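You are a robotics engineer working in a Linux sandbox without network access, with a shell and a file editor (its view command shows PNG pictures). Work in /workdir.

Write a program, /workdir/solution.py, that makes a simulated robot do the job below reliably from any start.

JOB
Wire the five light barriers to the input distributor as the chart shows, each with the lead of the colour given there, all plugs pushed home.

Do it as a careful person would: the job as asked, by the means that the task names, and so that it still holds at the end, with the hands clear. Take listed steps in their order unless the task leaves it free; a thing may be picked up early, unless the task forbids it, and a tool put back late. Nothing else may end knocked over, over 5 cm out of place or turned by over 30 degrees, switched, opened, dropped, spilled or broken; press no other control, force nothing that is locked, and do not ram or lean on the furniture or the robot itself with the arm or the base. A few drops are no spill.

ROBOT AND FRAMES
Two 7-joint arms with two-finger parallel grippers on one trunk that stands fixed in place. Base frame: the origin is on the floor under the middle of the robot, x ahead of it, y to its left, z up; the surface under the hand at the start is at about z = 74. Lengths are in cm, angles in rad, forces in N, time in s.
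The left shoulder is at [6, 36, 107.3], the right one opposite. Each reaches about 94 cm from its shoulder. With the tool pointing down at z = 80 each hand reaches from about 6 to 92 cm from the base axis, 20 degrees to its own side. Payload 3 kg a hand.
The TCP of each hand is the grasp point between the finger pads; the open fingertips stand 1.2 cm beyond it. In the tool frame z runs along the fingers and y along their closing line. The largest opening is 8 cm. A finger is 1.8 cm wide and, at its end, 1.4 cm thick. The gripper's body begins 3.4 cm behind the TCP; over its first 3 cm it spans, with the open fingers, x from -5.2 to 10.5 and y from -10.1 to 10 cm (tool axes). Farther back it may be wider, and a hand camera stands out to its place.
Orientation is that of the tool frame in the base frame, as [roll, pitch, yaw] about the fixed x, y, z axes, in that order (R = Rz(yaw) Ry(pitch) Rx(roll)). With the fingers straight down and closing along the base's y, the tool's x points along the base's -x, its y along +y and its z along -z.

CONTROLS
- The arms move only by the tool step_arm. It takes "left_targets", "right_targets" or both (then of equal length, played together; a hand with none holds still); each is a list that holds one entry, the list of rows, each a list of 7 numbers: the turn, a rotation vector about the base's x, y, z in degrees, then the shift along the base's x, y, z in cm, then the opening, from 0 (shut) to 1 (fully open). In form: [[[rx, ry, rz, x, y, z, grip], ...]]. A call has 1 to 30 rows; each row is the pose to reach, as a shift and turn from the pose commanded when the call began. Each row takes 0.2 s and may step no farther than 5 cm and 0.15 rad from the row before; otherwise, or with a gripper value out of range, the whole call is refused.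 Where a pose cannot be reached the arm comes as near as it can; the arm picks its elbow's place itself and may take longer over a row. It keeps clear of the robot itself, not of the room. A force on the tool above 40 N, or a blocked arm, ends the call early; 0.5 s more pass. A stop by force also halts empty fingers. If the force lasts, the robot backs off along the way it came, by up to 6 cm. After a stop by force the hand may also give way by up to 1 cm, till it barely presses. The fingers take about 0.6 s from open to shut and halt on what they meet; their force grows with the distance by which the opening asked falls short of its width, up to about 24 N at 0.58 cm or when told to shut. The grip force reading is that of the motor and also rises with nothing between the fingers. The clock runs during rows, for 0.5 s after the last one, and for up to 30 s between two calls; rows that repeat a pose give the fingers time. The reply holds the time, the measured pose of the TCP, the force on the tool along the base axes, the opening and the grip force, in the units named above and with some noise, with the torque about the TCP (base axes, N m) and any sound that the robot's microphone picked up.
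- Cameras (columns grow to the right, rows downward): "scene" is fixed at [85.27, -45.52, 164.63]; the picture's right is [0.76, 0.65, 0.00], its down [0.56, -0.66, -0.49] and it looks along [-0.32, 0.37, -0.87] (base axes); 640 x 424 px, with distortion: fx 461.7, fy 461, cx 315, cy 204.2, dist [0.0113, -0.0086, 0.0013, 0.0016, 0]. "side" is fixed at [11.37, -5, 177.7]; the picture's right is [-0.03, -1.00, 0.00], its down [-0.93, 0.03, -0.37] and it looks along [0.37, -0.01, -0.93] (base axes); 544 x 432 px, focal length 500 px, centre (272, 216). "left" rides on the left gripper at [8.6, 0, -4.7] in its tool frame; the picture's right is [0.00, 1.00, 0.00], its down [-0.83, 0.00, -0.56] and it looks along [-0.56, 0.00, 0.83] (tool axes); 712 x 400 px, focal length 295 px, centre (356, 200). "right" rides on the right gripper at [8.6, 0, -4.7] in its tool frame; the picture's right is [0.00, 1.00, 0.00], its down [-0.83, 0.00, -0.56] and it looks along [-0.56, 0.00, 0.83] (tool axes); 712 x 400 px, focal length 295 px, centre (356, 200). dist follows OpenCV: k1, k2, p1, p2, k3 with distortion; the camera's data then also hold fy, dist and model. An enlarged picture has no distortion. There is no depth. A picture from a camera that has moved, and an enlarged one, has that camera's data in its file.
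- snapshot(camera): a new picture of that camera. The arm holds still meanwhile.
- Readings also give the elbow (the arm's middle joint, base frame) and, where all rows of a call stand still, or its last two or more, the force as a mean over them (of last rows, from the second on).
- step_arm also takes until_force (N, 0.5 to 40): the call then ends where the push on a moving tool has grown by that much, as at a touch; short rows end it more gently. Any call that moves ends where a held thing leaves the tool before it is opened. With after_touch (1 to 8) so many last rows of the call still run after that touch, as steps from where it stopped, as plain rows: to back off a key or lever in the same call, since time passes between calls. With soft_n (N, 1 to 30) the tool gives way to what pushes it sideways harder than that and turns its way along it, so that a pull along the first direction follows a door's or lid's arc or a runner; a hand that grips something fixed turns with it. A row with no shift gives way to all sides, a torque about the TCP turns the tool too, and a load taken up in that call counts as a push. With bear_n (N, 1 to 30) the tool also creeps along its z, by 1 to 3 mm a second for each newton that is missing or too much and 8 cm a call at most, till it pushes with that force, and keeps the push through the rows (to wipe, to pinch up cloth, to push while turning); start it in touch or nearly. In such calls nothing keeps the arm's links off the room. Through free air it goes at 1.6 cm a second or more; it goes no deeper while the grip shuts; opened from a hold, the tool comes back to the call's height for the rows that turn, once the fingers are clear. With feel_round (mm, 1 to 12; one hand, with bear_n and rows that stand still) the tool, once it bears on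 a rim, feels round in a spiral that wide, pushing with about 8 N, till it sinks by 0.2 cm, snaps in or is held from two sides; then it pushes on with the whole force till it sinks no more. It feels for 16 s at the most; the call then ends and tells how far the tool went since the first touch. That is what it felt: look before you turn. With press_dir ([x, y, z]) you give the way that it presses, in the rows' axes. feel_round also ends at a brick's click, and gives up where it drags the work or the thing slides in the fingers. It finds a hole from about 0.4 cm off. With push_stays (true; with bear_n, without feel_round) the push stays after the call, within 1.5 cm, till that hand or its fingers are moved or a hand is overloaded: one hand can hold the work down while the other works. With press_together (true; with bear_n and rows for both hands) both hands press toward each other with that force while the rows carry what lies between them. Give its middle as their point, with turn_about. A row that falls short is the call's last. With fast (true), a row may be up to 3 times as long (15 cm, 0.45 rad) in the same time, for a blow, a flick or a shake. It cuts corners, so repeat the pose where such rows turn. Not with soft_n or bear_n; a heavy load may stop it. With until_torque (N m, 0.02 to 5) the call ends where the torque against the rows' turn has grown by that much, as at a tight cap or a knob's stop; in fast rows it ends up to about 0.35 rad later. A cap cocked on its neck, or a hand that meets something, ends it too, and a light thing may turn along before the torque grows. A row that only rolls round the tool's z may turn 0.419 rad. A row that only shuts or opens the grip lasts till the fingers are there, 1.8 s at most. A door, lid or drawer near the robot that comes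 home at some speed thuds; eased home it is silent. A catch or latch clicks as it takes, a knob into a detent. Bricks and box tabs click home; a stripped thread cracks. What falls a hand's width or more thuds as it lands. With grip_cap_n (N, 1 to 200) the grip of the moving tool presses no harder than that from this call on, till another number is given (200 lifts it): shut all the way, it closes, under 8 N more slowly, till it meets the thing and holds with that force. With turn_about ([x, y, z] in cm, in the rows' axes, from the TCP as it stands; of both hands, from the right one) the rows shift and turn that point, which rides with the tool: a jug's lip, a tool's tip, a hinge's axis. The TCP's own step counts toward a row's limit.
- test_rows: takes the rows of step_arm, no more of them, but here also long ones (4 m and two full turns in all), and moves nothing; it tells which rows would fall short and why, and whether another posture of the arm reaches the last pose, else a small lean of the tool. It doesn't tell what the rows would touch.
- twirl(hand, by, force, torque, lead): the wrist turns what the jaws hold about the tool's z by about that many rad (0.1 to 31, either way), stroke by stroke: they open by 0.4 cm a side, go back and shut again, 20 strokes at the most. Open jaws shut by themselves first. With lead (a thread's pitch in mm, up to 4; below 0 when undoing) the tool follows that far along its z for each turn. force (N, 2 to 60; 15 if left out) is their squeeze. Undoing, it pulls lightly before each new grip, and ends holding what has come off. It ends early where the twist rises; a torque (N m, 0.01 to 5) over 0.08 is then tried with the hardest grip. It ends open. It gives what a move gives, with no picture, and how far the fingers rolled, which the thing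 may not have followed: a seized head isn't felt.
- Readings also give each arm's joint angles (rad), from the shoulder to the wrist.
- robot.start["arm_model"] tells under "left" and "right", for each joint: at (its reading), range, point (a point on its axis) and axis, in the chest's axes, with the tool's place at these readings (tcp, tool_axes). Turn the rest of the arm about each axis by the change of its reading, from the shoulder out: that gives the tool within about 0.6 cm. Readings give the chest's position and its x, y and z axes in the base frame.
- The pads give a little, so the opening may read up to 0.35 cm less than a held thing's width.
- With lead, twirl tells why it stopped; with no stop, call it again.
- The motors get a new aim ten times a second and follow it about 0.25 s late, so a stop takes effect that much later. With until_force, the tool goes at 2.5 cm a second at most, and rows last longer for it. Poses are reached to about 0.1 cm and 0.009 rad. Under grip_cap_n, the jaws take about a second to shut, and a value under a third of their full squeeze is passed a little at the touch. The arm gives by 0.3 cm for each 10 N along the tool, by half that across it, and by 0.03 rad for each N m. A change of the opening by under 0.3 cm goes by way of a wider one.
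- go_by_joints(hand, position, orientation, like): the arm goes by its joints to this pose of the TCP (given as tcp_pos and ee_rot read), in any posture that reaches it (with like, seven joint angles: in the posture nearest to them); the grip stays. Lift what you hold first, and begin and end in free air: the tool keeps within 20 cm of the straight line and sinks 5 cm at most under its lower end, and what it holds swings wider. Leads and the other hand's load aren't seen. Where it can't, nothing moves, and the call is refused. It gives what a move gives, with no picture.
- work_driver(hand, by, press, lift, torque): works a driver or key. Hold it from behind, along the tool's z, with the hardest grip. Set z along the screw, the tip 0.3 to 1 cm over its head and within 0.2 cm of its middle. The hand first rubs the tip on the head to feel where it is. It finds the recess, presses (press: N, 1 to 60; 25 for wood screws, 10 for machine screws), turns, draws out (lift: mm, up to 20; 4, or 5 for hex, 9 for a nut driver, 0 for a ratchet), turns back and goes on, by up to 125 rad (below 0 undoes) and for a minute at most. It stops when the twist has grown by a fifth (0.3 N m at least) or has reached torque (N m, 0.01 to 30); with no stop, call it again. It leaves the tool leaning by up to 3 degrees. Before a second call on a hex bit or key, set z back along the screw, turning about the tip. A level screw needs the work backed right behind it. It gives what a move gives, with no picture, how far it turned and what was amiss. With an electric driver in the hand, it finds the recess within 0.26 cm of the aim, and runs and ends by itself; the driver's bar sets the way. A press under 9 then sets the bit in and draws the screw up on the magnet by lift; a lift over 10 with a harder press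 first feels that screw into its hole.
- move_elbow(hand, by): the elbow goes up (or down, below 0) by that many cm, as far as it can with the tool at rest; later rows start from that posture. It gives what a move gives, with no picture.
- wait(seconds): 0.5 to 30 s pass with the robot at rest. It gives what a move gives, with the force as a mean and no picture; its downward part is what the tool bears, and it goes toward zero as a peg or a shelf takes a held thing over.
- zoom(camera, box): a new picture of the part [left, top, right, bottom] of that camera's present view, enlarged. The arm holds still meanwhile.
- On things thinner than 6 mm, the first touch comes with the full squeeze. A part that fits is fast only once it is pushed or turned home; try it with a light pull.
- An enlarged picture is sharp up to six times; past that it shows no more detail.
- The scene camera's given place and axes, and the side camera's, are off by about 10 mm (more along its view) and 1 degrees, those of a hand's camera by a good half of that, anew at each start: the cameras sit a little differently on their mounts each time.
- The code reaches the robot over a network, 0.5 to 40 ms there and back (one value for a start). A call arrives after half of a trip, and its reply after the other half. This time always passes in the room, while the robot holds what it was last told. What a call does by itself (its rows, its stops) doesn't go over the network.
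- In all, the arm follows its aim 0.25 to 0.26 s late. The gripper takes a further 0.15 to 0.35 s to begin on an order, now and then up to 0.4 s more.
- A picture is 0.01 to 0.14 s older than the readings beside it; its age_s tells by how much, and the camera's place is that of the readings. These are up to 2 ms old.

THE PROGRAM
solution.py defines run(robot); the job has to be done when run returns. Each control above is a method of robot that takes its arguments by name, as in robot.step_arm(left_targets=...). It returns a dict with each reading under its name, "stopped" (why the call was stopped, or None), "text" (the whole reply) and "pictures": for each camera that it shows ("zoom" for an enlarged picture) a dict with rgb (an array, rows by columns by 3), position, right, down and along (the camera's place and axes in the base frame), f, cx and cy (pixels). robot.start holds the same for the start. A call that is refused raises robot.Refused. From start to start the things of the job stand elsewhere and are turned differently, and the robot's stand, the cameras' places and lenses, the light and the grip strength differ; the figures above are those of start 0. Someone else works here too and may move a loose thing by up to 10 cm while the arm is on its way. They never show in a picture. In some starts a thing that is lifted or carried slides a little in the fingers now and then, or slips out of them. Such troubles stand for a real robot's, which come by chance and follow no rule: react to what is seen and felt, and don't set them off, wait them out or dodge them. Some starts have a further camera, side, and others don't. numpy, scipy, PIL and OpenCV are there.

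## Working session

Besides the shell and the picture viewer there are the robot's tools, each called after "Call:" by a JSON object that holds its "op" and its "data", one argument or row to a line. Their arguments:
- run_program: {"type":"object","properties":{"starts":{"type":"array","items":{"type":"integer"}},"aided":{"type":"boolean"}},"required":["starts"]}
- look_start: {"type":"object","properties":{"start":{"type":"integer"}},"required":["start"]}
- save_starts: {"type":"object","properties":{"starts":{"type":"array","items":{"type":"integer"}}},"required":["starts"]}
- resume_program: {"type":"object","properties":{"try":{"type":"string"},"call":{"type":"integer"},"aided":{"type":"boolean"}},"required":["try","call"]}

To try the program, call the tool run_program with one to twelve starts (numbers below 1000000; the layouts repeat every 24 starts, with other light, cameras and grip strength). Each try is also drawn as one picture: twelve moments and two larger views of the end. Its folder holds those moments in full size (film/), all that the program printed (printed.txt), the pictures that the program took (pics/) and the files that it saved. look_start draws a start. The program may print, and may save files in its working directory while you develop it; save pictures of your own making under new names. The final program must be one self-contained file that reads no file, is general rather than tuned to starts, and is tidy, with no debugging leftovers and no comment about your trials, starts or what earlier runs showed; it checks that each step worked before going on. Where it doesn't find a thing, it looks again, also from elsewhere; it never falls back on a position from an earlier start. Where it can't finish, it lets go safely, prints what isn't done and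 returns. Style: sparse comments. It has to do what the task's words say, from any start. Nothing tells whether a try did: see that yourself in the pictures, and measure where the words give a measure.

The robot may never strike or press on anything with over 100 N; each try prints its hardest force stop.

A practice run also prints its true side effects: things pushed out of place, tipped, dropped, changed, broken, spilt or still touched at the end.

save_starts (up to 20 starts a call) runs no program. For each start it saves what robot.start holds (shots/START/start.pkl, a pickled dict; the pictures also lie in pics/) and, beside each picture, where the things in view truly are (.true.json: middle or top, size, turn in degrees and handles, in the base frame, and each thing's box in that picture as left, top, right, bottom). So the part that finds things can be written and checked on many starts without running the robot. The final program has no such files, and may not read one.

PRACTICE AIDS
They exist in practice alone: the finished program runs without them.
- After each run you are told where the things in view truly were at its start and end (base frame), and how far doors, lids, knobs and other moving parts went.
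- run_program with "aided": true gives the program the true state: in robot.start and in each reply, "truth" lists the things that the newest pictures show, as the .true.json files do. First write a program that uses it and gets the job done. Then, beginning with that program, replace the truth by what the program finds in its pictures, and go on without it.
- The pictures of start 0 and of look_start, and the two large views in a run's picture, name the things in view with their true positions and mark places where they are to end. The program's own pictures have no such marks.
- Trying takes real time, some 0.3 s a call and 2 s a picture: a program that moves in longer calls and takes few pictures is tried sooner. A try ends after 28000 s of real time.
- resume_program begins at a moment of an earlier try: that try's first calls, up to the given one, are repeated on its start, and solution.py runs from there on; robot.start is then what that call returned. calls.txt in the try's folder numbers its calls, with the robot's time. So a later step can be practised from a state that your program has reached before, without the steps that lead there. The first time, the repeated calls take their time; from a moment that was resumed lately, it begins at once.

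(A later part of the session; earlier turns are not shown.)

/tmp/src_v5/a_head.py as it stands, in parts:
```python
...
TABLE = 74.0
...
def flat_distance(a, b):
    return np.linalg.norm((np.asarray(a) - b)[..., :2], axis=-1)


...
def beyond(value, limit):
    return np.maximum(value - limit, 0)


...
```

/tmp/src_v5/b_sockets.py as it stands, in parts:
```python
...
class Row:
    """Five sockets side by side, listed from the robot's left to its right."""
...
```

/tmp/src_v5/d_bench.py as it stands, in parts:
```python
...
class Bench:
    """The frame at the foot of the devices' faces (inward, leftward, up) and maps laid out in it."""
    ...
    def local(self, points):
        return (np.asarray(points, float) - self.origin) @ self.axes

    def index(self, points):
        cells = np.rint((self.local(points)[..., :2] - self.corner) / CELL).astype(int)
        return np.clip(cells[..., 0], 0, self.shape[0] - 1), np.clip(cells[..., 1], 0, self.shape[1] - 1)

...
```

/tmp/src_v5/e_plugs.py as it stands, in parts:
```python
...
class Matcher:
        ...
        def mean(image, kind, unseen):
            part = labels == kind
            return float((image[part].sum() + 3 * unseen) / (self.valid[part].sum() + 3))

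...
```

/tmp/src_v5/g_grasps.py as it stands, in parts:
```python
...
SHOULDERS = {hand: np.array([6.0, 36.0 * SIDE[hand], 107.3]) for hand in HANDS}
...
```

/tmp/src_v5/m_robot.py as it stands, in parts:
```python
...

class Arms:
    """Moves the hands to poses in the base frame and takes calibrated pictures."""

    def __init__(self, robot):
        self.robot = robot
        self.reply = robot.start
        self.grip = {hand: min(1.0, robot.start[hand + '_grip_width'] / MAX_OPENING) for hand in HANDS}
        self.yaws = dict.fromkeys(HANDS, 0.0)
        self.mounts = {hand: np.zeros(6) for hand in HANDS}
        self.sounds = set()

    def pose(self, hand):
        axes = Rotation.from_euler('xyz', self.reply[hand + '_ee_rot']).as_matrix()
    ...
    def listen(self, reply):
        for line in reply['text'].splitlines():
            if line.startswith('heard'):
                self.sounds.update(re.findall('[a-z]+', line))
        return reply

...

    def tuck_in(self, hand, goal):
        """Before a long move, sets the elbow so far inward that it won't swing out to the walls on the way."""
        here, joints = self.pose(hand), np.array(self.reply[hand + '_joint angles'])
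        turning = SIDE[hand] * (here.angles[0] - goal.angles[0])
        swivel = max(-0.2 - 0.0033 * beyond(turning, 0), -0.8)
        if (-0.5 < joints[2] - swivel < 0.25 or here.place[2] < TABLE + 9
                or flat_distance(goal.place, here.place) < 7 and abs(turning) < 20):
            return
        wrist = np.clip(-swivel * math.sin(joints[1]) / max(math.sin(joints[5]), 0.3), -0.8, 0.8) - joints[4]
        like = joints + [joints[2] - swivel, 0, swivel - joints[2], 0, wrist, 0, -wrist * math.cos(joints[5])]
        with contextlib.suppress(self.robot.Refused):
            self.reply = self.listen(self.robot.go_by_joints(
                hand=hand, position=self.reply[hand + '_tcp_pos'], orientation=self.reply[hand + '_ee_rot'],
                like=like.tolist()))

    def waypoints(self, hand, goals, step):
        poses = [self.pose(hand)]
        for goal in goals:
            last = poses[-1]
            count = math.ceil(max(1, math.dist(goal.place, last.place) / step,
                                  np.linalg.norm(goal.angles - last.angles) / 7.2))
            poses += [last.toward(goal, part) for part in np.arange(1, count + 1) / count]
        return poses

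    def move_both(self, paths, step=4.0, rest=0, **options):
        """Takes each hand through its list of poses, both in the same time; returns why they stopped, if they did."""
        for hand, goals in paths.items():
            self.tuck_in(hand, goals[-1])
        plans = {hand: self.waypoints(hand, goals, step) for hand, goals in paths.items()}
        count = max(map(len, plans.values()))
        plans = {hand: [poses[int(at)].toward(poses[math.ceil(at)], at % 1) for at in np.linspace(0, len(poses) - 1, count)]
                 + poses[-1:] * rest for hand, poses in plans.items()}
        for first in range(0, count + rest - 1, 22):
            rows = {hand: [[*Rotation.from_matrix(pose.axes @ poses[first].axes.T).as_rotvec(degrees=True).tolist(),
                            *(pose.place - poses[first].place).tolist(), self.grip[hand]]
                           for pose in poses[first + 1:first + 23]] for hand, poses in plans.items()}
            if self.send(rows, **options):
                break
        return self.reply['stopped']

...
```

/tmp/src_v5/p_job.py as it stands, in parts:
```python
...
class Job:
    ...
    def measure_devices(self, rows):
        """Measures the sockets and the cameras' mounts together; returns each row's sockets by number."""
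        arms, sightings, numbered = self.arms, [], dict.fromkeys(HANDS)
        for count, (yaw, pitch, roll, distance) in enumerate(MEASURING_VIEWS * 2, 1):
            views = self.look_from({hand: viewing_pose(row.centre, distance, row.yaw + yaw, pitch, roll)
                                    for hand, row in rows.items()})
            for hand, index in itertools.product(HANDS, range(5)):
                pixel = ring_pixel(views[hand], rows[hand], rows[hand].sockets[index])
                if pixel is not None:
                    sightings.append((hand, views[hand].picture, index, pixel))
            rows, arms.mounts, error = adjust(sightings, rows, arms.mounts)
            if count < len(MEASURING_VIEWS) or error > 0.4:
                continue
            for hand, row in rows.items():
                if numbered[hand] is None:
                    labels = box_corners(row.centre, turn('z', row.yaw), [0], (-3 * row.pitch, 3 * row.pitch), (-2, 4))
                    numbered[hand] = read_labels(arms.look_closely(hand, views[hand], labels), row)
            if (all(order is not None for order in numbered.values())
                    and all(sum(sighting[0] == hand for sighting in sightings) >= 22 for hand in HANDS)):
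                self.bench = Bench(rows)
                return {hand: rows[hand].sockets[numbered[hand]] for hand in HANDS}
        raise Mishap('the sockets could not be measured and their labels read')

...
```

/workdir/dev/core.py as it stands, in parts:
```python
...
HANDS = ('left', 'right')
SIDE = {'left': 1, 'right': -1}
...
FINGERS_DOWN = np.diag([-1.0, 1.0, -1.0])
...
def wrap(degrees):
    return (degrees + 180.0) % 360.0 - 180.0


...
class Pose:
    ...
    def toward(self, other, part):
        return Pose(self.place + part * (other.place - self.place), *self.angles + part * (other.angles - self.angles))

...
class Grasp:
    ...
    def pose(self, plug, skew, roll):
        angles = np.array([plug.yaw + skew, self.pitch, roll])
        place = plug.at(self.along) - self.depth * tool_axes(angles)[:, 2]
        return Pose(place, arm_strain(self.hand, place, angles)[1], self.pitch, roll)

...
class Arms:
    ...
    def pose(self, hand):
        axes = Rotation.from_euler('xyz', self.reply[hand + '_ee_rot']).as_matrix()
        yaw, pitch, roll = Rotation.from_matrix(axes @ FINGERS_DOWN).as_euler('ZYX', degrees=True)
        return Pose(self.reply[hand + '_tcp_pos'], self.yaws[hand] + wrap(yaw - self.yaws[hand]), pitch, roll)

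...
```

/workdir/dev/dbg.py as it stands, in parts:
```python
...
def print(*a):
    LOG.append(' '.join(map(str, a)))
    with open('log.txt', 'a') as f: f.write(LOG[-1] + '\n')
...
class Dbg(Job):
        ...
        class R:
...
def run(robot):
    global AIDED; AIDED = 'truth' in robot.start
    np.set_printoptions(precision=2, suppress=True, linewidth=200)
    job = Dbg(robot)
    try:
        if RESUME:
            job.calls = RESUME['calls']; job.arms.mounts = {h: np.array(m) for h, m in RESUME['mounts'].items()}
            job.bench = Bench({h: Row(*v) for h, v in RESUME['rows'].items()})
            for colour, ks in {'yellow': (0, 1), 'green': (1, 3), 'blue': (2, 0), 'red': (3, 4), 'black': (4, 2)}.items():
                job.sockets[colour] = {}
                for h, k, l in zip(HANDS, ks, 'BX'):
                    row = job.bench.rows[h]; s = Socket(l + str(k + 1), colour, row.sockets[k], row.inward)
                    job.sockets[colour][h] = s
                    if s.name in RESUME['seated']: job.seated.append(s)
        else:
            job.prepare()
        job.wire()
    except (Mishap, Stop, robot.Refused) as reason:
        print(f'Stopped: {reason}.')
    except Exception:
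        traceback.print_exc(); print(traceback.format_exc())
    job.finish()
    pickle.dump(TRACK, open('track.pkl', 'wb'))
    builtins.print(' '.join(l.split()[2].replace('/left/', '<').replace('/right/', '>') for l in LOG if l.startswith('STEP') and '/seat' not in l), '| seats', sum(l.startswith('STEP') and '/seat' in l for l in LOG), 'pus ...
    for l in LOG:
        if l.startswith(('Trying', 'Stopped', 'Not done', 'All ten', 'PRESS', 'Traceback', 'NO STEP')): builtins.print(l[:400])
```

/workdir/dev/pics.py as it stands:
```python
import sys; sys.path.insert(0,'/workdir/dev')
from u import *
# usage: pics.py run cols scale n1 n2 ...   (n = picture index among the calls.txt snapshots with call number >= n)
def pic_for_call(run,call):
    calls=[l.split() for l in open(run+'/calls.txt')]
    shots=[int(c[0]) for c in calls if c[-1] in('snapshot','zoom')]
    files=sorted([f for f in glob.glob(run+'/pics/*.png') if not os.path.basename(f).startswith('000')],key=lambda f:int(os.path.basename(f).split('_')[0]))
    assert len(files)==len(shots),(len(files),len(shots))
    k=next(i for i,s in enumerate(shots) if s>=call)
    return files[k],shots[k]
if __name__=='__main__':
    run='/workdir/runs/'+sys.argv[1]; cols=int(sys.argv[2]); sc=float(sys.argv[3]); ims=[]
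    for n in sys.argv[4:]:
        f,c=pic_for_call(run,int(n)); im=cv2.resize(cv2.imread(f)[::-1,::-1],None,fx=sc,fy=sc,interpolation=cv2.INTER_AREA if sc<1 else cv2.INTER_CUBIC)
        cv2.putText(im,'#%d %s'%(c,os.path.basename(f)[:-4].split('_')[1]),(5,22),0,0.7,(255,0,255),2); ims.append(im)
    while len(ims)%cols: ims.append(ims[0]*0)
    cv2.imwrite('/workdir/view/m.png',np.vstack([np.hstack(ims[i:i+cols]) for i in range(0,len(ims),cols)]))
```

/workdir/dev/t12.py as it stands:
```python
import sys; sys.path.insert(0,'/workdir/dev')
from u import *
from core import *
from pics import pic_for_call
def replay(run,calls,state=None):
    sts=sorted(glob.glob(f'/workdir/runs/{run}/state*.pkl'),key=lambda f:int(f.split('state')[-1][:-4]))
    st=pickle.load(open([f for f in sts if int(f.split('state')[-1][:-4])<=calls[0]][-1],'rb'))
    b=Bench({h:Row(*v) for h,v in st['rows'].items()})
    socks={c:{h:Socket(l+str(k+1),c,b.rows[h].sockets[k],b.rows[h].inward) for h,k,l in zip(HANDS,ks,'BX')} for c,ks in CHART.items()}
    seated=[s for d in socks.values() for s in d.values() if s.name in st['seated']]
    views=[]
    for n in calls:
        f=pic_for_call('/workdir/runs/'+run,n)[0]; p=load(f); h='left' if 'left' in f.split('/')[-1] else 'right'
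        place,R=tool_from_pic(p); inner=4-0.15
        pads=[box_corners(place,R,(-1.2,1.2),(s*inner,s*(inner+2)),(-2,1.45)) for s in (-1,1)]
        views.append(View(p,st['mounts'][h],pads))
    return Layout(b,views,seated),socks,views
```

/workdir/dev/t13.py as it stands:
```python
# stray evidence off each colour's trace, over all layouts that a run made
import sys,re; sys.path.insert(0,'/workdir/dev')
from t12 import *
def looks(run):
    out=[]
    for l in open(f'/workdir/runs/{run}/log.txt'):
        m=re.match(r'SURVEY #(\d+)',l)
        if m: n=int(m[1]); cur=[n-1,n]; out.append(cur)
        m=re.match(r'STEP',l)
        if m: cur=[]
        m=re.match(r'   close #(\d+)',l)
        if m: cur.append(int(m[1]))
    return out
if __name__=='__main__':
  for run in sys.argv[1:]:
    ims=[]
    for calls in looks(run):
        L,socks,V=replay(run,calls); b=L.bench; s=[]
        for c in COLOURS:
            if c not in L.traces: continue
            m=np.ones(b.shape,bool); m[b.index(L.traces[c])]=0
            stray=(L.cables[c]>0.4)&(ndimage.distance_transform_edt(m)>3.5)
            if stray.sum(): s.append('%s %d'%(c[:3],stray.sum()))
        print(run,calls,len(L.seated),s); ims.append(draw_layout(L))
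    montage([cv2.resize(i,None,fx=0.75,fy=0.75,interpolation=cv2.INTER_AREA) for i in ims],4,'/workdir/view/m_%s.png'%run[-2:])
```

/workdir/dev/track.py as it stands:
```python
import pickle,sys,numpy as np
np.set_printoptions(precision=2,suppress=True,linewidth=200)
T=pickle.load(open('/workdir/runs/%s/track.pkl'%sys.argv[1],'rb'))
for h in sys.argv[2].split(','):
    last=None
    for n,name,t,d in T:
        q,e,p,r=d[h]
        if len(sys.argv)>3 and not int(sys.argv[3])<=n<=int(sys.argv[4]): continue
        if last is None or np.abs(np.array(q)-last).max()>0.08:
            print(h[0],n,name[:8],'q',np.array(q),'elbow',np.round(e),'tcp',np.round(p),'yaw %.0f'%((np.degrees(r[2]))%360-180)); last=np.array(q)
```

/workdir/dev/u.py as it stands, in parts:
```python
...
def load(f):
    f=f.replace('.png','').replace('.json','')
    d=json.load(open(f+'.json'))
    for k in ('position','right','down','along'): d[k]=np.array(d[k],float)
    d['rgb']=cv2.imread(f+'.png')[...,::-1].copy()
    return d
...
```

```bash
cd /workdir; cut -c1-230 runs/019_start41/log.txt | head -90; python3 dev/t13.py 019_start41 >/dev/null
```

```text
SURVEY #36 t=29 bla(-19,18,90|0.81) bla(-14,-35,-90|0.78) blu(-23,37,87|0.82) blu(-25,-16,-92|0.76) gre(-22,-18,-127|0.73) gre(-8,31,91|0.73) red(-12,20,96|0.84) red(-6,-33,-88|0.67) yel(-18,-21,-87|0.81) yel(-13,32,84|0.80) 
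   close #39 (-7.7 30.6 0.8) from (-7.5 30.6 19.9)
STEP 1.7 green/left/lay  (-7.6 30.6 0.8) s3.7 k0 p0 r0 d0.68 c0.0 to (-21.0 32.3 1.5) 89
SURVEY #60 t=73 bla(-14,-35,-90|0.76) bla(-19,18,91|0.50) blu(-23,37,86|0.81) blu(-25,-16,-91|0.77) gre(-21,32,93|0.79) gre(-22,-18,-127|0.75) red(-12,20,96|0.83) red(-6,-33,-87|0.68) yel(-17,-21,-88|0.82) yel(-12,32,85|0.78) 
   close #63 (-12.2 20.5 0.8) from (-12.0 20.6 19.8)
STEP 2.9 red/left/lay  (-12.2 20.4 0.8) s3.7 k0 p0 r0 d0.96 c1.4 to (-15.0 21.8 1.8) 99
SURVEY #81 t=113 bla(-14,-35,-90|0.75) bla(-19,18,91|0.51) blu(-23,37,86|0.82) blu(-25,-16,-92|0.77) gre(-21,32,92|0.80) gre(-22,-18,-127|0.73) red(-15,22,100|0.78) red(-7,-31,-85|0.69) yel(-17,-21,-88|0.82) yel(-12,32,83|0.79) 
   close #84 (-15.2 22.0 0.8) from (-14.9 22.1 20.0)
STEP 13.1 red/left/seat B4 (-15.1 21.9 0.8) s3.7 k0 p0 r0 d0.96 c1.6
   push #100 True sank 1.09 off [ 0.03 -0.02  0.15] w 1.37 pitch 0.0
SURVEY #105 t=160 bla(-14,-35,-90|0.77) bla(-19,18,92|0.55) blu(-23,37,85|0.82) blu(-25,-16,-92|0.78) gre(-21,32,98|0.81) gre(-22,-18,-127|0.74) red(-6,-32,-90|0.72) yel(-17,-21,-88|0.82) yel(-12,32,82|0.79) 
   close #108 (-6.4 -31.8 0.8) from (-6.4 -31.8 20.2)
STEP 13.8 red/right/seat X5 (-6.2 -31.9 0.8) s3.7 k0 p0 r0 d0.68 c0.0
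   push #125 True sank 1.14 off [-0.26 -0.06  0.12] w 1.39 pitch 0.0
SURVEY #130 t=213 bla(-14,-35,-90|0.77) bla(-19,18,91|0.51) blu(-23,37,86|0.81) blu(-25,-16,-91|0.79) gre(-21,32,98|0.82) gre(-22,-18,-127|0.75) yel(-17,-21,-88|0.81) yel(-12,32,83|0.79) 
   close #133 (-23.3 37.2 0.8) from (-23.0 35.0 20.0)
STEP 14.2 blue/left/seat B3 (-23.3 37.3 0.8) s3.4 k0 p0 r0 d0.68 c0.2
   lower #141 left -0.14
   push #148 True sank 1.09 off [ 0.17  0.03 -0.  ] w 1.4 pitch 0.0
SURVEY #153 t=275 bla(-14,-35,-90|0.76) bla(-19,18,91|0.50) blu(-26,-22,-72|0.82) gre(-21,32,97|0.76) gre(-22,-18,-126|0.75) yel(-17,-21,-89|0.82) yel(-12,32,83|0.78) 
   close #156 (-25.8 -21.9 0.8) from (-25.9 -21.8 20.4)
STEP 11.9 blue/right/seat X1 (-25.8 -21.9 0.8) s3.0 k-20 p-5 r0 d0.68 c1.5
   push #174 True sank 1.27 off [-0.23 -0.1   0.13] w 1.37 pitch -5.0
SURVEY #179 t=334 bla(-14,-35,-90|0.77) bla(-19,18,91|0.51) gre(-21,32,97|0.78) gre(-22,-18,-127|0.72) yel(-17,-21,-89|0.82) yel(-12,32,83|0.79) 
   close #182 (-22.2 -18.1 0.8) from (-22.3 -18.0 20.4)
STEP 14.7 green/right/seat X4 (-22.2 -18.1 0.8) s3.7 k32 p0 r0 d0.68 c1.7
   push #199 True sank 1.11 off [-0.69 -0.08  0.02] w 1.38 pitch 0.0
SURVEY #204 t=382 bla(-20,18,91|0.76) bla(-15,-35,-91|0.76) gre(-20,27,97|0.79) yel(-17,-21,-90|0.81) yel(-12,32,83|0.79) 
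   close #207 (-19.9 18.2 0.8) from (-19.6 18.2 19.9)
STEP 14.1 black/left/seat B5 (-19.8 18.1 0.8) s3.7 k0 p0 r0 d0.96 c1.4
   lower #212 left -0.13
   push #222 True sank 1.15 off [ 0.09 -0.16 -0.17] w 1.53 pitch 0.0
SURVEY #227 t=437 bla(-16,-34,-92|0.77) gre(-9,6,153|0.66) yel(-17,-21,-88|0.82) yel(-12,32,85|0.79) 
   close #230 (-16.0 -33.8 0.8) from (-16.1 -33.7 20.4)
STEP 13.3 black/right/seat X3 (-15.9 -33.9 0.8) s3.7 k0 p0 r0 d0.68 c0.0
   push #244 True sank 1.16 off [-0.24 -0.05  0.16] w 1.38 pitch 0.0
SURVEY #249 t=487 gre(-9,6,154|0.62) yel(-17,-21,-89|0.84) yel(-12,32,86|0.79) 
   close #252 (-17.4 -21.2 0.8) from (-17.6 -21.3 20.4)
STEP 14.2 yellow/right/seat X2 (-17.3 -21.2 0.8) s3.7 k0 p0 r0 d0.68 c0.0
   push #268 True sank 1.31 off [-0.3  -0.04  0.18] w 1.35 pitch 0.0
SURVEY #273 t=534 gre(-10,7,150|0.54) yel(-13,28,79|0.77) 
   close #276 (-13.2 28.2 0.8) from (-12.9 28.2 19.9)
STEP 12.0 yellow/left/seat B1 (-13.1 28.2 0.8) s3.7 k0 p0 r0 d0.68 c0.0
   push #292 True sank 1.19 off [0.27 0.02 0.06] w 1.38 pitch 0.0
SURVEY #297 t=578 gre(-10,7,149|0.56) 
   close #300 (-10.1 6.7 0.8) from (-9.9 6.8 20.0)
STEP 13.3 green/left/lay  (-10.1 6.7 0.8) s3.5 k180 p0 r0 d0.96 c22.6 to (-11.6 6.7 1.8) -30
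   #307 l ['until_force'] [65.17, 7.14, 77.09] [1.1, -0.8, 2.0] 2.4 in row 5 (left hand): the force on the tool changed by as much as w []
   lower #308 left 1.40
Trying again: the fingers landed on something.
GAPS #312 B1 -0.01 B3 0.01 B4 0.13 B5 0.05 X2 0.05 X4 0.03 X1 0.01 X5 -0.01 X3 0.03 | least q 0.59
SURVEY #315 t=601 gre(-10,7,148|0.66) 
   close #318 (-10.1 6.7 0.8) from (-9.9 6.6 19.9)
STEP 13.3 green/left/lay  (-10.1 6.6 0.8) s3.5 k180 p0 r0 d0.96 c22.6 to (-11.6 6.6 1.8) -30
   #323 l ['until_force'] [65.07, 7.07, 76.96] [1.1, -0.1, 3.2] 2.45 in row 5 (left hand): the force on the tool changed by as much as w []
   lower #324 left 1.33
Trying again: the fingers landed on something.
GAPS #328 B1 0.01 B3 -0.01 B4 0.13 B5 0.07 X2 0.07 X4 0.05 X1 0.03 X5 0.01 X3 0.07 | least q 0.53
SURVEY #331 t=623 gre(-10,7,148|0.63) 
   close #334 (-10.2 6.8 0.8) from (-10.0 6.9 20.2)
STEP 13.3 green/left/lay  (-10.2 6.8 0.8) s3.5 k180 p0 r0 d0.96 c22.6 to (-11.6 7.3 1.8) -32
   #339 l ['until_force'] [64.92, 7.26, 77.01] [1.5, -1.2, 1.5] 2.42 in row 6 (left hand): the force on the tool changed by as much as w []
   lower #340 left 1.37
Trying again: the fingers landed on something.
GAPS #344 B1 0.01 B3 -0.01 B4 0.15 B5 0.07 X2 0.09 X4 0.07 X1 0.03 X5 0.03 X3 0.07 | least q 0.52
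SURVEY #347 t=644 gre(-10,7,146|0.61) 
   close #350 (-10.4 7.0 0.8) from (-10.1 7.0 20.0)
STEP 13.3 green/left/lay  (-10.3 6.9 0.8) s3.5 k180 p0 r0 d0.96 c22.6 to (-12.6 8.9 1.8) -34
   #355 l ['until_force'] [64.71, 7.2, 77.06] [2.0, -0.6, 1.9] 2.36 in row 5 (left hand): the force on the tool changed by as much as w []
   lower #356 left 1.42
Trying again: the fingers landed on something.
GAPS #360 B1 -0.03 B3 -0.03 B4 0.11 B5 0.05 X2 0.07 X4 0.05 X1 0.03 X5 0.01 X3 0.05 | least q 0.50
SURVEY #363 t=667 gre(-10,7,144|0.57) 
   close #366 (-10.4 7.1 0.8) from (-10.2 7.1 20.0)
STEP 13.3 green/left/lay  (-10.4 7.0 0.8) s3.5 k180 p0 r0 d0.96 c22.6 to (-11.4 1.1 1.8) -37
   #372 l ['until_force'] [64.92, 7.45, 76.96] [1.4, -1.0, 2.7] 2.45 in row 6 (left hand): the force on the tool changed by as much as w []
   lower #373 left 1.36
Trying again: the fingers landed on something.
GAPS #377 B1 -0.01 B3 0.01 B4 0.15 B5 0.07 X2 0.07 X4 0.05 X1 0.01 X5 0.01 X3 0.05 | least q 0.51
SURVEY #381 t=691 gre(-10,7,144|0.58) 
   close #384 (-10.4 7.1 0.8) from (-10.0 7.1 19.9)
STEP 13.3 green/left/lay  (-10.3 7.0 0.8) s3.5 k180 p0 r0 d0.96 c22.6 to (-12.6 8.9 1.8) -36
   #391 l ['until_force'] [64.8, 7.24, 76.94] [1.1, 0.7, 2.1] 2.37 in row 6 (left hand): the force on the tool changed by as much as w []
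   lower #392 left 1.26
Trying again: the fingers landed on something.
GAPS #396 B1 -0.05 B3 -0.03 B4 0.13 B5 0.05 X2 0.09 X4 0.07 X1 0.03 X5 0.05 X3 0.07 | least q 0.53
SURVEY #399 t=715 gre(-10,7,144|0.59) 
   close #402 (-10.4 7.1 0.8) from (-10.2 7.3 20.0)
STEP 13.3 green/left/lay  (-10.3 7.0 0.8) s3.5 k180 p0 r0 d0.96 c22.6 to (-12.6 9.0 1.8) -35
   #407 l ['until_force'] [64.89, 7.35, 76.8] [1.2, -1.0, 2.8] 2.46 in row 6 (left hand): the force on the tool changed by as much as w []
```

```bash
cd /workdir; python3 dev/track.py 019_start37 right 70 104; echo; python3 dev/track.py 019_start37 right 165 184; echo; python3 dev/track.py 019_start42 right 66 99; echo; python3 dev/track.py 019_start46 right 140 180; grep -h -o "forearm on something[^\[]*" runs/019_start37/printed.txt | head -3
```

```text
r 70 step_arm q [ 0.7   0.49 -0.24  2.42  0.42  0.27  1.67] elbow [ 24. -23. 131.] tcp [ 50. -18.  76.] yaw -91
r 71 step_arm q [ 0.83  0.25 -0.41  2.48  0.23  0.44  1.81] elbow [ 19. -27. 136.] tcp [ 50. -18.  84.] yaw -91
r 72 step_arm q [ 0.75  0.27 -0.42  2.46  0.24  0.45  1.67] elbow [ 20. -28. 136.] tcp [ 52. -22.  84.] yaw -89
r 73 step_arm q [ 0.61  0.42 -0.33  2.46  0.43  0.31  1.45] elbow [ 24. -27. 133.] tcp [ 52. -26.  78.] yaw -89
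r 77 step_arm q [ 0.76  0.13 -0.54  2.5   0.13  0.53  1.67] elbow [ 17. -31. 138.] tcp [ 52. -26.  88.] yaw -89
r 78 step_arm q [ 0.89 -0.36 -0.52  2.35 -0.11  1.26  0.46] elbow [  6. -42. 140.] tcp [ 45. -22. 108.] yaw 0
r 81 step_arm q [ 0.81 -0.42 -0.47  2.43 -0.14  1.23  0.44] elbow [  4. -43. 139.] tcp [ 44. -24. 107.] yaw -0
r 100 step_arm q [ 0.73  0.6  -0.35  1.76  0.36  1.14  0.21] elbow [ 26. -22. 129.] tcp [60. -9. 87.] yaw -0
r 103 step_arm q [ 1.12  0.44 -0.6   2.26  0.47  0.56  1.4 ] elbow [ 19. -21. 133.] tcp [ 53. -11.  84.] yaw -71

r 165 step_arm q [ 0.37  0.47 -0.22  2.35  0.28  0.34  1.41] elbow [ 27. -30. 132.] tcp [ 56. -31.  78.] yaw -86
r 176 step_arm q [ 0.46  0.19 -0.35  2.4   0.12  0.56  1.54] elbow [ 19. -32. 137.] tcp [ 56. -31.  88.] yaw -87
r 177 step_arm q [ 0.58 -0.32 -0.24  2.36 -0.01  1.26  0.37] elbow [  5. -39. 140.] tcp [ 45. -22. 108.] yaw 0
r 180 step_arm q [ 0.42 -0.57 -0.26  2.62 -0.14  1.11  0.27] elbow [ -3. -42. 139.] tcp [ 42. -31. 107.] yaw -0

r 66 step_arm q [ 0.83  0.83 -0.61  1.96  0.95  0.55  1.45] elbow [ 28. -19. 123.] tcp [ 65. -24.  75.] yaw -108
r 67 step_arm q [ 0.95  0.67 -0.77  2.02  0.81  0.66  1.54] elbow [ 25. -19. 128.] tcp [ 65. -24.  84.] yaw -108
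r 68 step_arm q [ 0.98  0.57 -0.73  2.14  0.77  0.6   1.32] elbow [ 23. -21. 130.] tcp [ 62. -22.  84.] yaw -93
r 69 step_arm q [ 0.81  0.69 -0.6   2.12  0.92  0.52  1.13] elbow [ 27. -21. 127.] tcp [ 62. -26.  78.] yaw -92
r 76 step_arm q [ 1.    0.47 -0.83  2.18  0.67  0.65  1.31] elbow [ 21. -23. 133.] tcp [ 62. -26.  88.] yaw -93
r 77 step_arm q [ 1.03 -0.02 -0.76  2.04  0.03  1.29  0.26] elbow [ 13. -34. 139.] tcp [ 55. -22. 108.] yaw 0
r 81 step_arm q [ 0.89 -0.34 -0.74  2.36 -0.25  1.07  0.29] elbow [  7. -43. 139.] tcp [ 52. -31. 106.] yaw 0
r 84 step_arm q [ 0.76 -0.31 -0.63  2.38 -0.21  1.05  0.26] elbow [  7. -42. 139.] tcp [ 51. -32. 106.] yaw 0
r 95 step_arm q [ 0.7   1.04 -0.34  0.96  0.43  1.47  0.37] elbow [ 32. -18. 116.] tcp [68.  2. 87.] yaw -0
r 98 step_arm q [ 1.06  0.77 -0.6   1.71  0.57  0.83  1.33] elbow [ 23. -15. 125.] tcp [63. -2. 84.] yaw -64

r 140 step_arm q [ 0.61  0.77 -0.54  1.53  0.44  1.28 -0.05] elbow [ 31. -24. 125.] tcp [ 69. -23.  87.] yaw -1
r 143 step_arm q [ 1.07  0.66 -0.85  2.08  0.75  0.74  1.36] elbow [ 23. -18. 128.] tcp [ 62. -23.  84.] yaw -93
r 146 step_arm q [ 0.97  0.78 -0.72  2.03  0.85  0.67  1.3 ] elbow [ 26. -17. 125.] tcp [ 62. -23.  78.] yaw -93
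r 149 step_arm q [ 1.07  0.66 -0.85  2.08  0.75  0.73  1.36] elbow [ 23. -18. 129.] tcp [ 62. -23.  84.] yaw -93
r 150 step_arm q [ 0.92  0.52 -0.58  2.11  0.47  0.64  0.03] elbow [ 23. -22. 131.] tcp [ 60. -17.  84.] yaw -1
r 151 step_arm q [ 0.72  0.79 -0.47  1.76  0.52  0.71 -0.03] elbow [ 29. -21. 124.] tcp [ 69. -17.  79.] yaw -0
r 156 step_arm q [ 0.7   0.86 -0.48  1.65  0.53  0.77 -0.03] elbow [ 30. -20. 122.] tcp [ 71. -17.  79.] yaw -0
r 159 step_arm q [ 0.7   0.73 -0.52  1.62  0.43  0.93  0.03] elbow [ 29. -22. 126.] tcp [ 72. -18.  88.] yaw -1
r 160 step_arm q [ 0.95 -0.03 -0.67  2.05  0.04  1.28  0.28] elbow [ 13. -35. 139.] tcp [ 55. -21. 108.] yaw -1
r 163 step_arm q [ 0.86 -0.34 -0.71  2.37 -0.26  1.07  0.3 ] elbow [  7. -43. 139.] tcp [ 51. -32. 106.] yaw -0
r 166 step_arm q [ 0.75 -0.33 -0.62  2.39 -0.22  1.05  0.27] elbow [  7. -42. 139.] tcp [ 51. -32. 106.] yaw 0
```

```bash
cd /workdir; python3 dev/pics.py 019_start41 2 1.0 207 226 225 276 300 303 2>&1 | tail -2
```

```text
(no output)
```

View /workdir/view/m.png

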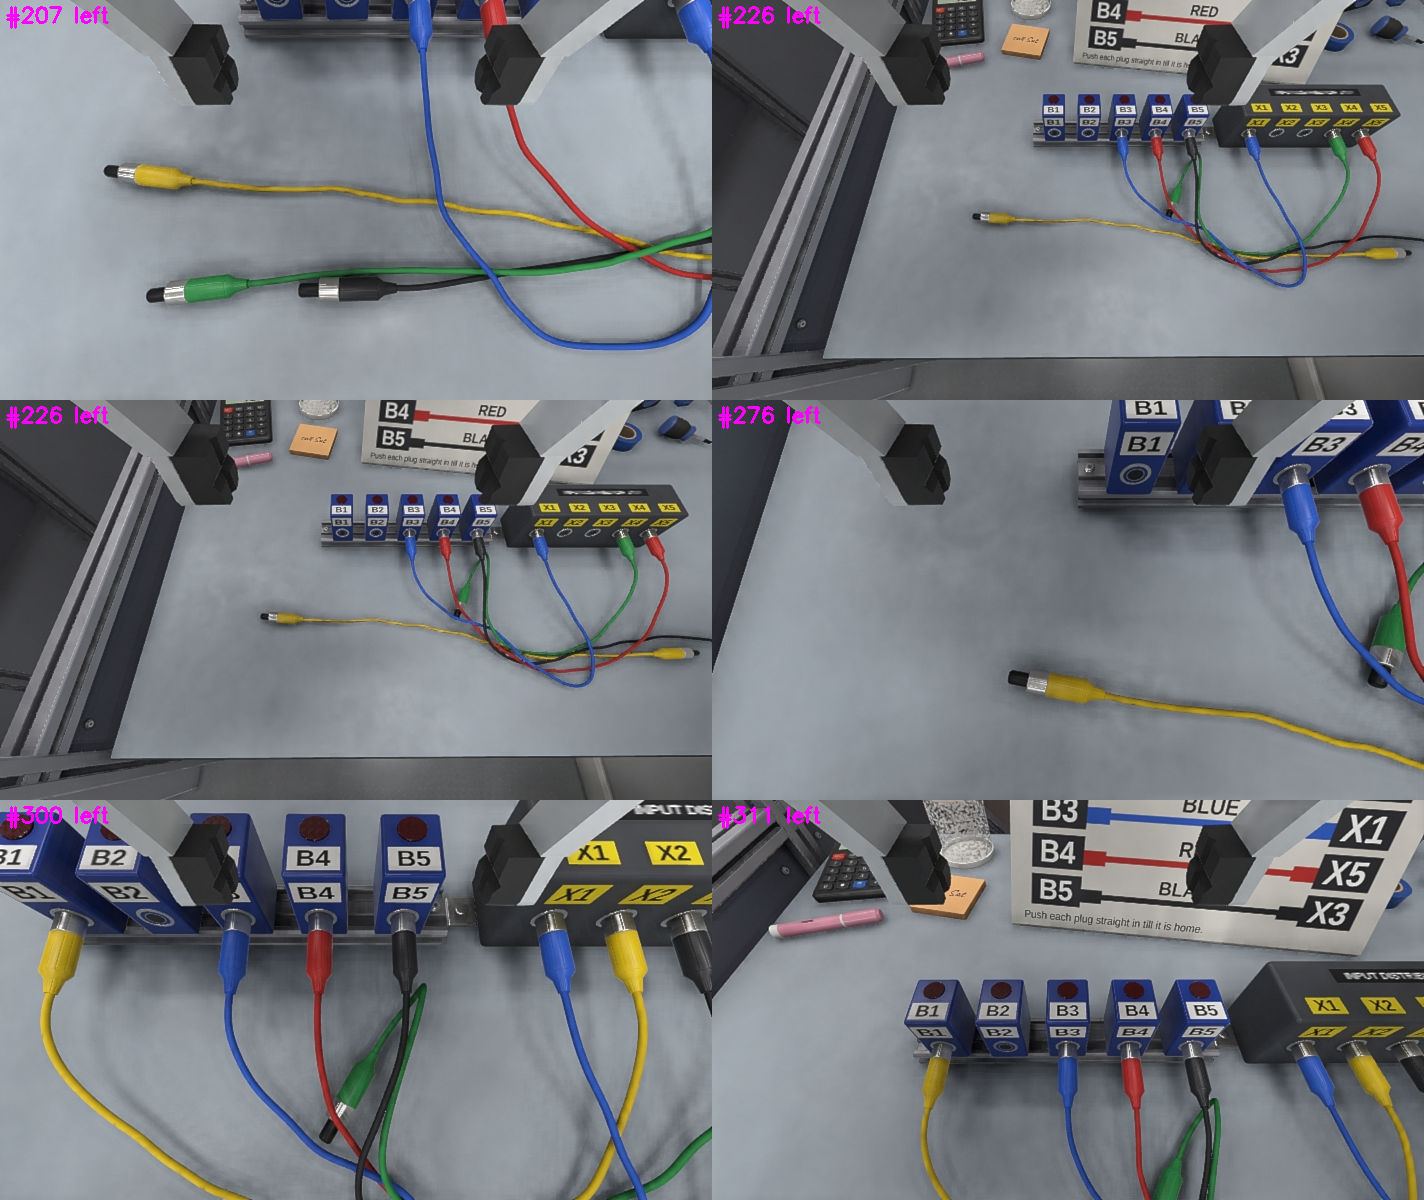

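```bash
cd /workdir; cat > dev/t18.py <<'E'
# replay of recorded pose sequences with a least-norm arm model and an elbow policy
import pickle,glob,sys,math,numpy as np
sys.path.insert(0,'/workdir/dev')
from core import *
from scipy.spatial.transform import Rotation as R
np.set_printoptions(precision=2,suppress=True,linewidth=200)
M=pickle.load(open(sorted(glob.glob('/workdir/shots/*/start.pkl'))[0],'rb'))['arm_model']
def fk(h,q):
    m=M[h]; T=np.eye(3); t=np.zeros(3); ax=[]; pt=[]
    for j in range(7):
        a=T@m['axis'][j]; o=T@m['point'][j]+t; ax.append(a); pt.append(o)
        r=R.from_rotvec(a*(q[j]-m['at'][j])).as_matrix(); T=r@T; t=o+r@(t-o)
    p=T@m['tcp']+t; A=T@np.array(m['tool_axes']).T
    J=np.vstack([np.cross(ax,p-np.array(pt)).T/100,np.array(ax).T])
    return p+[0,0,107.3],A,pt[3]+[0,0,107.3],J
def ik(h,q,pose,n=2):
    for _ in range(n):
        p,A,_,J=fk(h,q); q=q+np.linalg.pinv(J)@np.r_[(pose.place-p)/100,R.from_matrix(pose.axes@A.T).as_rotvec()]
    return q
def nearest(h,q,like):
    p,A,_,_=fk(h,q)
    def res(x):
        a,B,_,_=fk(h,x); return np.r_[(a-p)*10,R.from_matrix(B@A.T).as_rotvec()*500,x-like]
    return least_squares(res,like,max_nfev=12).x
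def poses(run,h):
    T=pickle.load(open('/workdir/runs/%s/track.pkl'%run,'rb')); out=[]
    for n,name,t,d in T:
        q,e,p,r=d[h]; ax=R.from_euler('xyz',r).as_matrix(); y,pi,ro=R.from_matrix(ax@FINGERS_DOWN).as_euler('ZYX',degrees=True)
        ref=SIDE[h]*np.degrees(q[6]-q[0]-q[2]*math.cos(q[1])+q[4]*math.cos(q[5])); y=ref+wrap(y-ref)
        P=Pose(p,y,pi,ro)
        if not out or name=='go_by_joints' or math.dist(P.place,out[-1][2].place)>1.5 or abs(y-out[-1][2].angles[0])>5: out.append((n,name,P,np.array(q),np.array(e)))
    return out
def travel(h,q,a,b):
    n=math.ceil(max(1,math.dist(a.place,b.place)/5,abs(a.angles[0]-b.angles[0])/12)); els=[]
    for k in range(1,n+1): q=ik(h,q,a.toward(b,k/n)); els.append(fk(h,q)[2])
    return q,els
if __name__=='__main__':
    for run in sys.argv[1:]:
        for h in HANDS:
            S=poses(run,h); err=[]
            for a,b in zip(S,S[1:]):
                if b[1]=='go_by_joints': continue
                q,_=travel(h,a[3],a[2],b[2]); err.append((b[3][2]-a[3][2],q[2]-a[3][2]))
            err=np.array(err); big=np.abs(err).max(axis=1)>0.15
            print(run,h,'rms of change %.2f of residual %.2f'%(err[big,0].std(),(err[big,0]-err[big,1]).std()),'slope %.2f'%(err[big,0]@err[big,1]/(err[big,1]@err[big,1])))
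E
python3 dev/t18.py 019_start37 019_start42 018_start38
```

```text
019_start37 left rms of change 0.24 of residual 0.03 slope 0.92
019_start37 right rms of change 0.28 of residual 0.03 slope 0.96
019_start42 left rms of change 0.24 of residual 0.02 slope 0.96
019_start42 right rms of change 0.30 of residual 0.03 slope 1.01
018_start38 left rms of change 0.25 of residual 0.02 slope 0.97
018_start38 right rms of change 0.22 of residual 0.04 slope 0.95
```

```bash
cd /workdir; cat > dev/t19.py <<'E'
import sys; sys.path.insert(0,'/workdir/dev')
from t18 import *
def policy(hand,here,goal,joints):
    turning = SIDE[hand] * (here.angles[0] - goal.angles[0])
    folded = math.dist(goal.place - 21 * goal.axes[:, 2], SHOULDERS[hand]) < NEAR
    swivel = 0.1 if folded else max(-0.2 - 0.0033 * beyond(turning, 0), -0.8)
    excess = (swivel - joints[2]) if folded else joints[2] - swivel
    if (-0.5 < excess < 0.25 or here.place[2] < TABLE + 9
            or flat_distance(goal.place, here.place) < 7 and abs(turning) < 20):
        return None
    wrist = np.clip(-swivel * math.sin(joints[1]) / max(math.sin(joints[5]), 0.3), -0.8, 0.8) - joints[4]
    return joints + [joints[2] - swivel, 0, swivel - joints[2], 0, wrist, 0, -wrist * math.cos(joints[5])]
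def evaluate(runs,policy):
    for run in runs:
        st=pickle.load(open(sorted(glob.glob('/workdir/runs/%s/state*.pkl'%run))[0],'rb')); off=np.mean([v[0][1] for v in st['rows'].values()]); face=st['rows']['left'][0][0]
        line='%s off %.0f face %.0f'%(run,off,face)
        for h in HANDS:
            S=[s for s in poses(run,h) if s[1]!='go_by_joints']; q=S[0][3]; worst=(-99,); count=0; inner=99; q7=0
            for a,b in zip(S,S[1:]):
                like=policy(h,a[2],b[2],q); els=[]
                if like is not None: q=nearest(h,q,like); count+=1; els=[fk(h,q)[2]]
                q,e=travel(h,q,a[2],b[2]); q7=min(q7,q[6])
                for el in els+e:
                    inner=min(inner,SIDE[h]*el[1])
                    if h=='right' or el[0]>face-55: worst=max(worst,(round(SIDE[h]*(el[1]-off),1),b[0],round(el[0]),round(q[1],2),round(q[2],2)))
            line+=' | %s n%d worst %s in %.0f q7 %.1f'%(h[0],count,' '.join('%g'%v for v in worst),inner,q7)
        print(line,flush=True)
NEAR=58
if __name__=='__main__':
    for r in ('019_start37','019_start42'):
        d=[(math.dist(s[2].place-21*s[2].axes[:,2],SHOULDERS['right']),s[3][1],s[2].place[2]) for s in poses(r,'right')]
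        d=np.array(d); print(r,[ (lo,round(d[(d[:,0]>lo)&(d[:,0]<lo+4),1].min(initial=9),2),round(d[(d[:,0]>lo)&(d[:,0]<lo+4),1].max(initial=-9),2)) for lo in range(36,76,4)])
        print([ (lo,round(d[(d[:,2]>lo)&(d[:,2]<lo+5),1].min(initial=9),2),round(d[(d[:,2]>lo)&(d[:,2]<lo+5),1].max(initial=-9),2)) for lo in range(74,114,5)])
E
python3 dev/t19.py | sed 's/np.float64//g'
```

```text
019_start37 [(36, (-0.16), (0.08)), (40, (-0.66), (0.43)), (44, (-0.42), (0.42)), (48, (-0.36), (0.55)), (52, (-0.19), (0.74)), (56, (-0.23), (0.59)), (60, (0.33), (0.65)), (64, (0.48), (0.7)), (68, (9.0), (-9.0)), (72, (9.0), (-9.0))]
[(74, (0.3), (0.74)), (79, (0.06), (0.7)), (84, (-0.16), (0.68)), (89, (0.22), (0.48)), (94, (-0.02), (0.33)), (99, (-0.46), (0.11)), (104, (-0.63), (-0.31)), (109, (-0.66), (-0.19))]
019_start42 [(36, (9.0), (-9.0)), (40, (9.0), (-9.0)), (44, (-0.26), (0.56)), (48, (-0.36), (0.63)), (52, (0.21), (0.69)), (56, (-0.03), (0.83)), (60, (0.05), (0.55)), (64, (0.55), (0.93)), (68, (0.61), (0.89)), (72, (0.77), (0.95))]
[(74, (0.42), (0.95)), (79, (0.23), (0.92)), (84, (0.09), (1.04)), (89, (0.21), (0.8)), (94, (0.61), (0.61)), (99, (-0.26), (-0.26)), (104, (-0.34), (-0.01)), (109, (-0.36), (-0.36))]
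```

```bash
cd /workdir; python3 - <<'E'
p='src/m_robot.py'; s=open(p).read()
old=s[s.index("    def tuck_in(self, hand, goal):"):s.index("    def waypoints(")]
new='''    def tuck_in(self, hand, poses):
        """Swivels the elbow beforehand if it would swing out toward the walls along these poses."""
        if self.bench is None or poses[0].place[2] < TABLE + 9:
            return
        posture = self.models[hand].better_posture(np.array(self.reply[hand + '_joint angles']), poses, self.bench)
        if posture is not None:
            with contextlib.suppress(self.robot.Refused):
                self.reply = self.listen(self.robot.go_by_joints(
                    hand=hand, position=self.reply[hand + '_tcp_pos'], orientation=self.reply[hand + '_ee_rot'],
                    like=posture.tolist()))

'''
s=s.replace(old,new)
s=s.replace("self.tuck_in(hand, goals[-1])","self.tuck_in(hand, self.waypoints(hand, goals, 5.0))")
s=s.replace('''class Arms:
''','''class ArmModel:
    """Foretells the postures of an arm, which follows its tool with the least motion of its joints."""

    def __init__(self, hand, start):
        self.side, self.chest = SIDE[hand], np.array(start['chest position'])
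        self.at, self.limits, self.points, self.axes, self.tcp = (
            np.array(start['arm_model'][hand][name]) for name in ('at', 'range', 'point', 'axis', 'tcp'))

    def elbow_and_jacobian(self, joints):
        turned, shift, lines = np.eye(3), self.chest, []
        turns = Rotation.from_rotvec(self.axes * (joints - self.at)[:, None]).as_matrix()
        for point, axis, rotation in zip(self.points, self.axes, turns):
            lines.append((turned @ point + shift, turned @ axis))
            turned, shift = turned @ rotation, shift + turned @ (point - rotation @ point)
        points, axes = np.swapaxes(lines, 0, 1)
        return points[3], np.vstack([np.cross(axes, turned @ self.tcp + shift - points).T, axes.T])

    def excess(self, joints, poses, bench):
        """By how many cm at most the elbow leaves the room between trunk and walls; a joint past its range counts too."""
        worst = -np.inf
        for here, there in zip(poses, poses[1:] + poses[-1:]):
            elbow, jacobian = self.elbow_and_jacobian(joints)
            inward, leftward, _ = bench.local(elbow)
            outward = min(self.side * leftward - 38.5, max(self.side * elbow[1] - 39, inward + 52))
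            overturn = np.max([self.limits[:, 0] - joints, joints - self.limits[:, 1]])
            worst = max(worst, outward, 12 - self.side * elbow[1], 30 * overturn)
            turning = Rotation.from_matrix(there.axes @ here.axes.T).as_rotvec()
            joints = joints + np.linalg.pinv(jacobian) @ [*(there.place - here.place), *turning]
        return worst

    def better_posture(self, joints, poses, bench):
        """The posture from which to set out along the poses; None if the present one will do."""
        if self.excess(joints, poses, bench) < 0:
            return None
        choices = [(max(self.excess(joints, poses, bench), 0) - 0.5, None)]
        for sign in (-1, 1):
            posture = joints
            for count in range(1, 19):
                swivel = np.linalg.svd(self.elbow_and_jacobian(posture)[1])[2][-1]
                posture = posture + 0.08 * sign * np.sign(swivel[2] - swivel[0]) * swivel
                if count % 3 == 0:
                    choices.append((max(self.excess(posture, poses, bench), -2.5) + 0.05 * count, posture))
        return min(choices, key=lambda choice: choice[0])[1]


class Arms:
''')
s=s.replace('''        self.sounds = set()

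    def pose''','''        self.models = {hand: ArmModel(hand, robot.start) for hand in HANDS}
        self.sounds = set()
        self.bench = None

    def pose''')
open(p,'w').write(s)
p='src/p_job.py'; s=open(p).read()
s=s.replace("self.bench = Bench(rows)","self.bench = arms.bench = Bench(rows)")
open(p,'w').write(s)
p='dev/dbg.py'; s=open(p).read()
s=s.replace("job.bench = Bench(","job.bench = job.arms.bench = Bench(")
open(p,'w').write(s)
E
dev/build.sh dev/dbg.py
cat > dev/t19.py <<'E'
import sys,time; sys.path.insert(0,'/workdir/dev')
from t18 import *
ST=pickle.load(open(sorted(glob.glob('/workdir/shots/*/start.pkl'))[0],'rb'))
for run in sys.argv[1:]:
    st=pickle.load(open(sorted(glob.glob('/workdir/runs/%s/state*.pkl'%run))[0],'rb')); bench=Bench({h:Row(*v) for h,v in st['rows'].items()}); off=bench.origin[1]; face=bench.origin[0]
    line='%s off %.0f face %.0f'%(run,off,face); slow=0
    for h in HANDS:
        model=ArmModel(h,ST)
        S=[s for s in poses(run,h) if s[1]!='go_by_joints']; q=S[0][3]; worst=(-99,); count=0; inner=99; q7=0; q3=0; dip=0
        for a,b in zip(S,S[1:]):
            n=math.ceil(max(1,math.dist(a[2].place,b[2].place)/5,abs(a[2].angles[0]-b[2].angles[0])/7.2)); els=[]
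            t=time.time(); like=model.better_posture(q,[a[2].toward(b[2],k/n) for k in range(n+1)],bench) if a[0]>25 and a[2].place[2]>83 else None; slow=max(slow,time.time()-t)
            if like is not None:
                q0=q; q=nearest(h,q,like); count+=1; els=[fk(h,q)[2]]; dip=max(dip,math.dist(fk(h,q)[0],fk(h,(q+q0)/2)[0]))
            q,e=travel(h,q,a[2],b[2]); q7=min(q7,q[6]); q3=max(q3,abs(q[2]))
            for el in els+e:
                inner=min(inner,SIDE[h]*el[1])
                if h=='right' or el[0]>face-50: worst=max(worst,(round(SIDE[h]*(el[1]-off),1),b[0],round(el[0]),round(q[1],2),round(q[2],2)))
        line+=' | %s n%d worst %s in %.0f q7 %.1f q3 %.1f dip %.1f'%(h[0],count,' '.join('%g'%v for v in worst),inner,q7,q3,dip)
    print(line,'%.2fs'%slow,flush=True)
E
(python3 dev/t19.py $(cd runs; ls -d 018_start*) > /tmp/a.txt &  python3 dev/t19.py $(cd runs; ls -d 019_start*) > /tmp/b.txt; wait); cat /tmp/a.txt /tmp/b.txt
```

```text
018_start31 off 0 face 75 | l n2 worst 36.2 19 31 0.63 0.45 in 19 q7 -0.1 q3 0.6 dip 0.3 | r n3 worst 37 365 25 0.2 0 in 26 q7 -0.1 q3 0.5 dip 0.2 0.11s
018_start33 off -10 face 70 | l n11 worst 65.9 134 25 -8 -78.88 in 5 q7 -37.6 q3 78.9 dip 6.2 | r n5 worst 37.7 123 0 -0.57 -0.73 in 18 q7 -0.9 q3 1.4 dip 0.7 0.22s
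018_start34 off 0 face 75 | l n3 worst 36.4 18 31 0.63 0.45 in 17 q7 -0.1 q3 0.7 dip 0.5 | r n3 worst 38.1 267 23 0.29 0.25 in 17 q7 -1.4 q3 0.6 dip 0.2 0.10s
018_start35 off -5 face 75 | l n1 worst 37.8 17 31 0.64 0.34 in 16 q7 -0.0 q3 0.6 dip 0.1 | r n8 worst 38.5 147 26 -0.48 -2.83 in 13 q7 -0.3 q3 2.9 dip 0.6 0.12s
018_start36 off -5 face 80 | l n0 worst 37.2 18 34 0.79 0.32 in 21 q7 -0.0 q3 0.3 dip 0.0 | r n0 worst 35.6 94 9 -0.21 -0.66 in 20 q7 -0.2 q3 0.9 dip 0.0 0.02s
018_start37 off 0 face 65 | l n8 worst 37.5 372 20 0.25 0.87 in 11 q7 -1.8 q3 2.9 dip 1.2 | r n7 worst 39.1 35 -5 -0.61 -0.09 in 12 q7 -2.6 q3 2.5 dip 1.1 0.19s
018_start38 off -10 face 70 | l n24 worst 47 191 33 -0.57 -2.96 in 12 q7 -3.4 q3 3.0 dip 2.1 | r n5 worst 37.4 501 0 -0.55 -0.72 in 16 q7 -1.7 q3 1.2 dip 0.3 0.23s
018_start39 off -10 face 80 | l n6 worst 40.7 17 35 0.87 0.38 in 12 q7 -0.1 q3 2.1 dip 0.6 | r n0 worst 32.4 131 6 -0.3 -0.68 in 22 q7 -0.3 q3 0.8 dip 0.0 0.13s
019_start37 off 0 face 65 | l n4 worst 35.3 231 16 -0.01 -0.03 in 21 q7 -2.0 q3 0.5 dip 1.0 | r n6 worst 38.7 36 -5 -0.6 -0.07 in 24 q7 -0.2 q3 0.4 dip 0.5 0.22s
019_start38 off -10 face 70 | l n19 worst 37.8 121 22 -0.38 0.13 in 12 q7 -1.4 q3 2.9 dip 3.5 | r n42 worst 57.6 283 0 -11.02 39.58 in 5 q7 -71.5 q3 125.3 dip 4.8 0.21s
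019_start40 off -5 face 75 | l n2 worst 38.6 134 25 0.37 -0.08 in 22 q7 -0.0 q3 0.3 dip 0.3 | r n8 worst 36.7 440 5 -0.34 -0.52 in 14 q7 -0.4 q3 2.9 dip 2.5 0.24s
019_start41 off 0 face 75 | l n2 worst 38 552 26 -0.04 0.96 in 17 q7 -0.1 q3 1.0 dip 0.1 | r n1 worst 36.9 316 5 -0.28 -0.06 in 25 q7 -0.1 q3 0.7 dip 0.0 0.13s
019_start42 off 0 face 75 | l n3 worst 37.9 275 27 0.26 0.09 in 15 q7 -0.2 q3 2.0 dip 1.4 | r n2 worst 37.3 298 30 0.36 -0.1 in 19 q7 -0.2 q3 0.8 dip 0.1 0.13s
019_start43 off -5 face 80 | l n0 worst 36.6 22 34 0.79 0.26 in 14 q7 -0.1 q3 0.9 dip 0.0 | r n0 worst 33.9 72 35 0.82 0.17 in 27 q7 -1.7 q3 0.3 dip 0.0 0.02s
019_start44 off 0 face 75 | l n2 worst 36.3 220 25 0.2 -0.07 in 27 q7 -0.1 q3 0.4 dip 0.0 | r n1 worst 39.2 145 6 -0.29 -0.31 in 18 q7 -1.7 q3 0.6 dip 0.0 0.10s
019_start45 off 0 face 70 | l n5 worst 34.5 61 33 0.51 -0.22 in 21 q7 -0.2 q3 0.6 dip 0.3 | r n4 worst 38.7 182 0 -0.44 -0.13 in 24 q7 -0.1 q3 0.4 dip 0.3 0.17s
019_start46 off 0 face 75 | l n2 worst 32.8 103 32 0.68 -0.09 in 22 q7 -1.7 q3 0.6 dip 0.0 | r n2 worst 38.9 163 6 -0.27 -0.31 in 21 q7 -0.1 q3 0.6 dip 0.0 0.09s
019_start47 off 0 face 75 | l n2 worst 34.4 96 27 0.37 0.16 in 18 q7 -1.6 q3 0.6 dip 0.2 | r n2 worst 38.4 197 25 0.38 0.27 in 17 q7 -0.1 q3 0.4 dip 0.5 0.17s
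```

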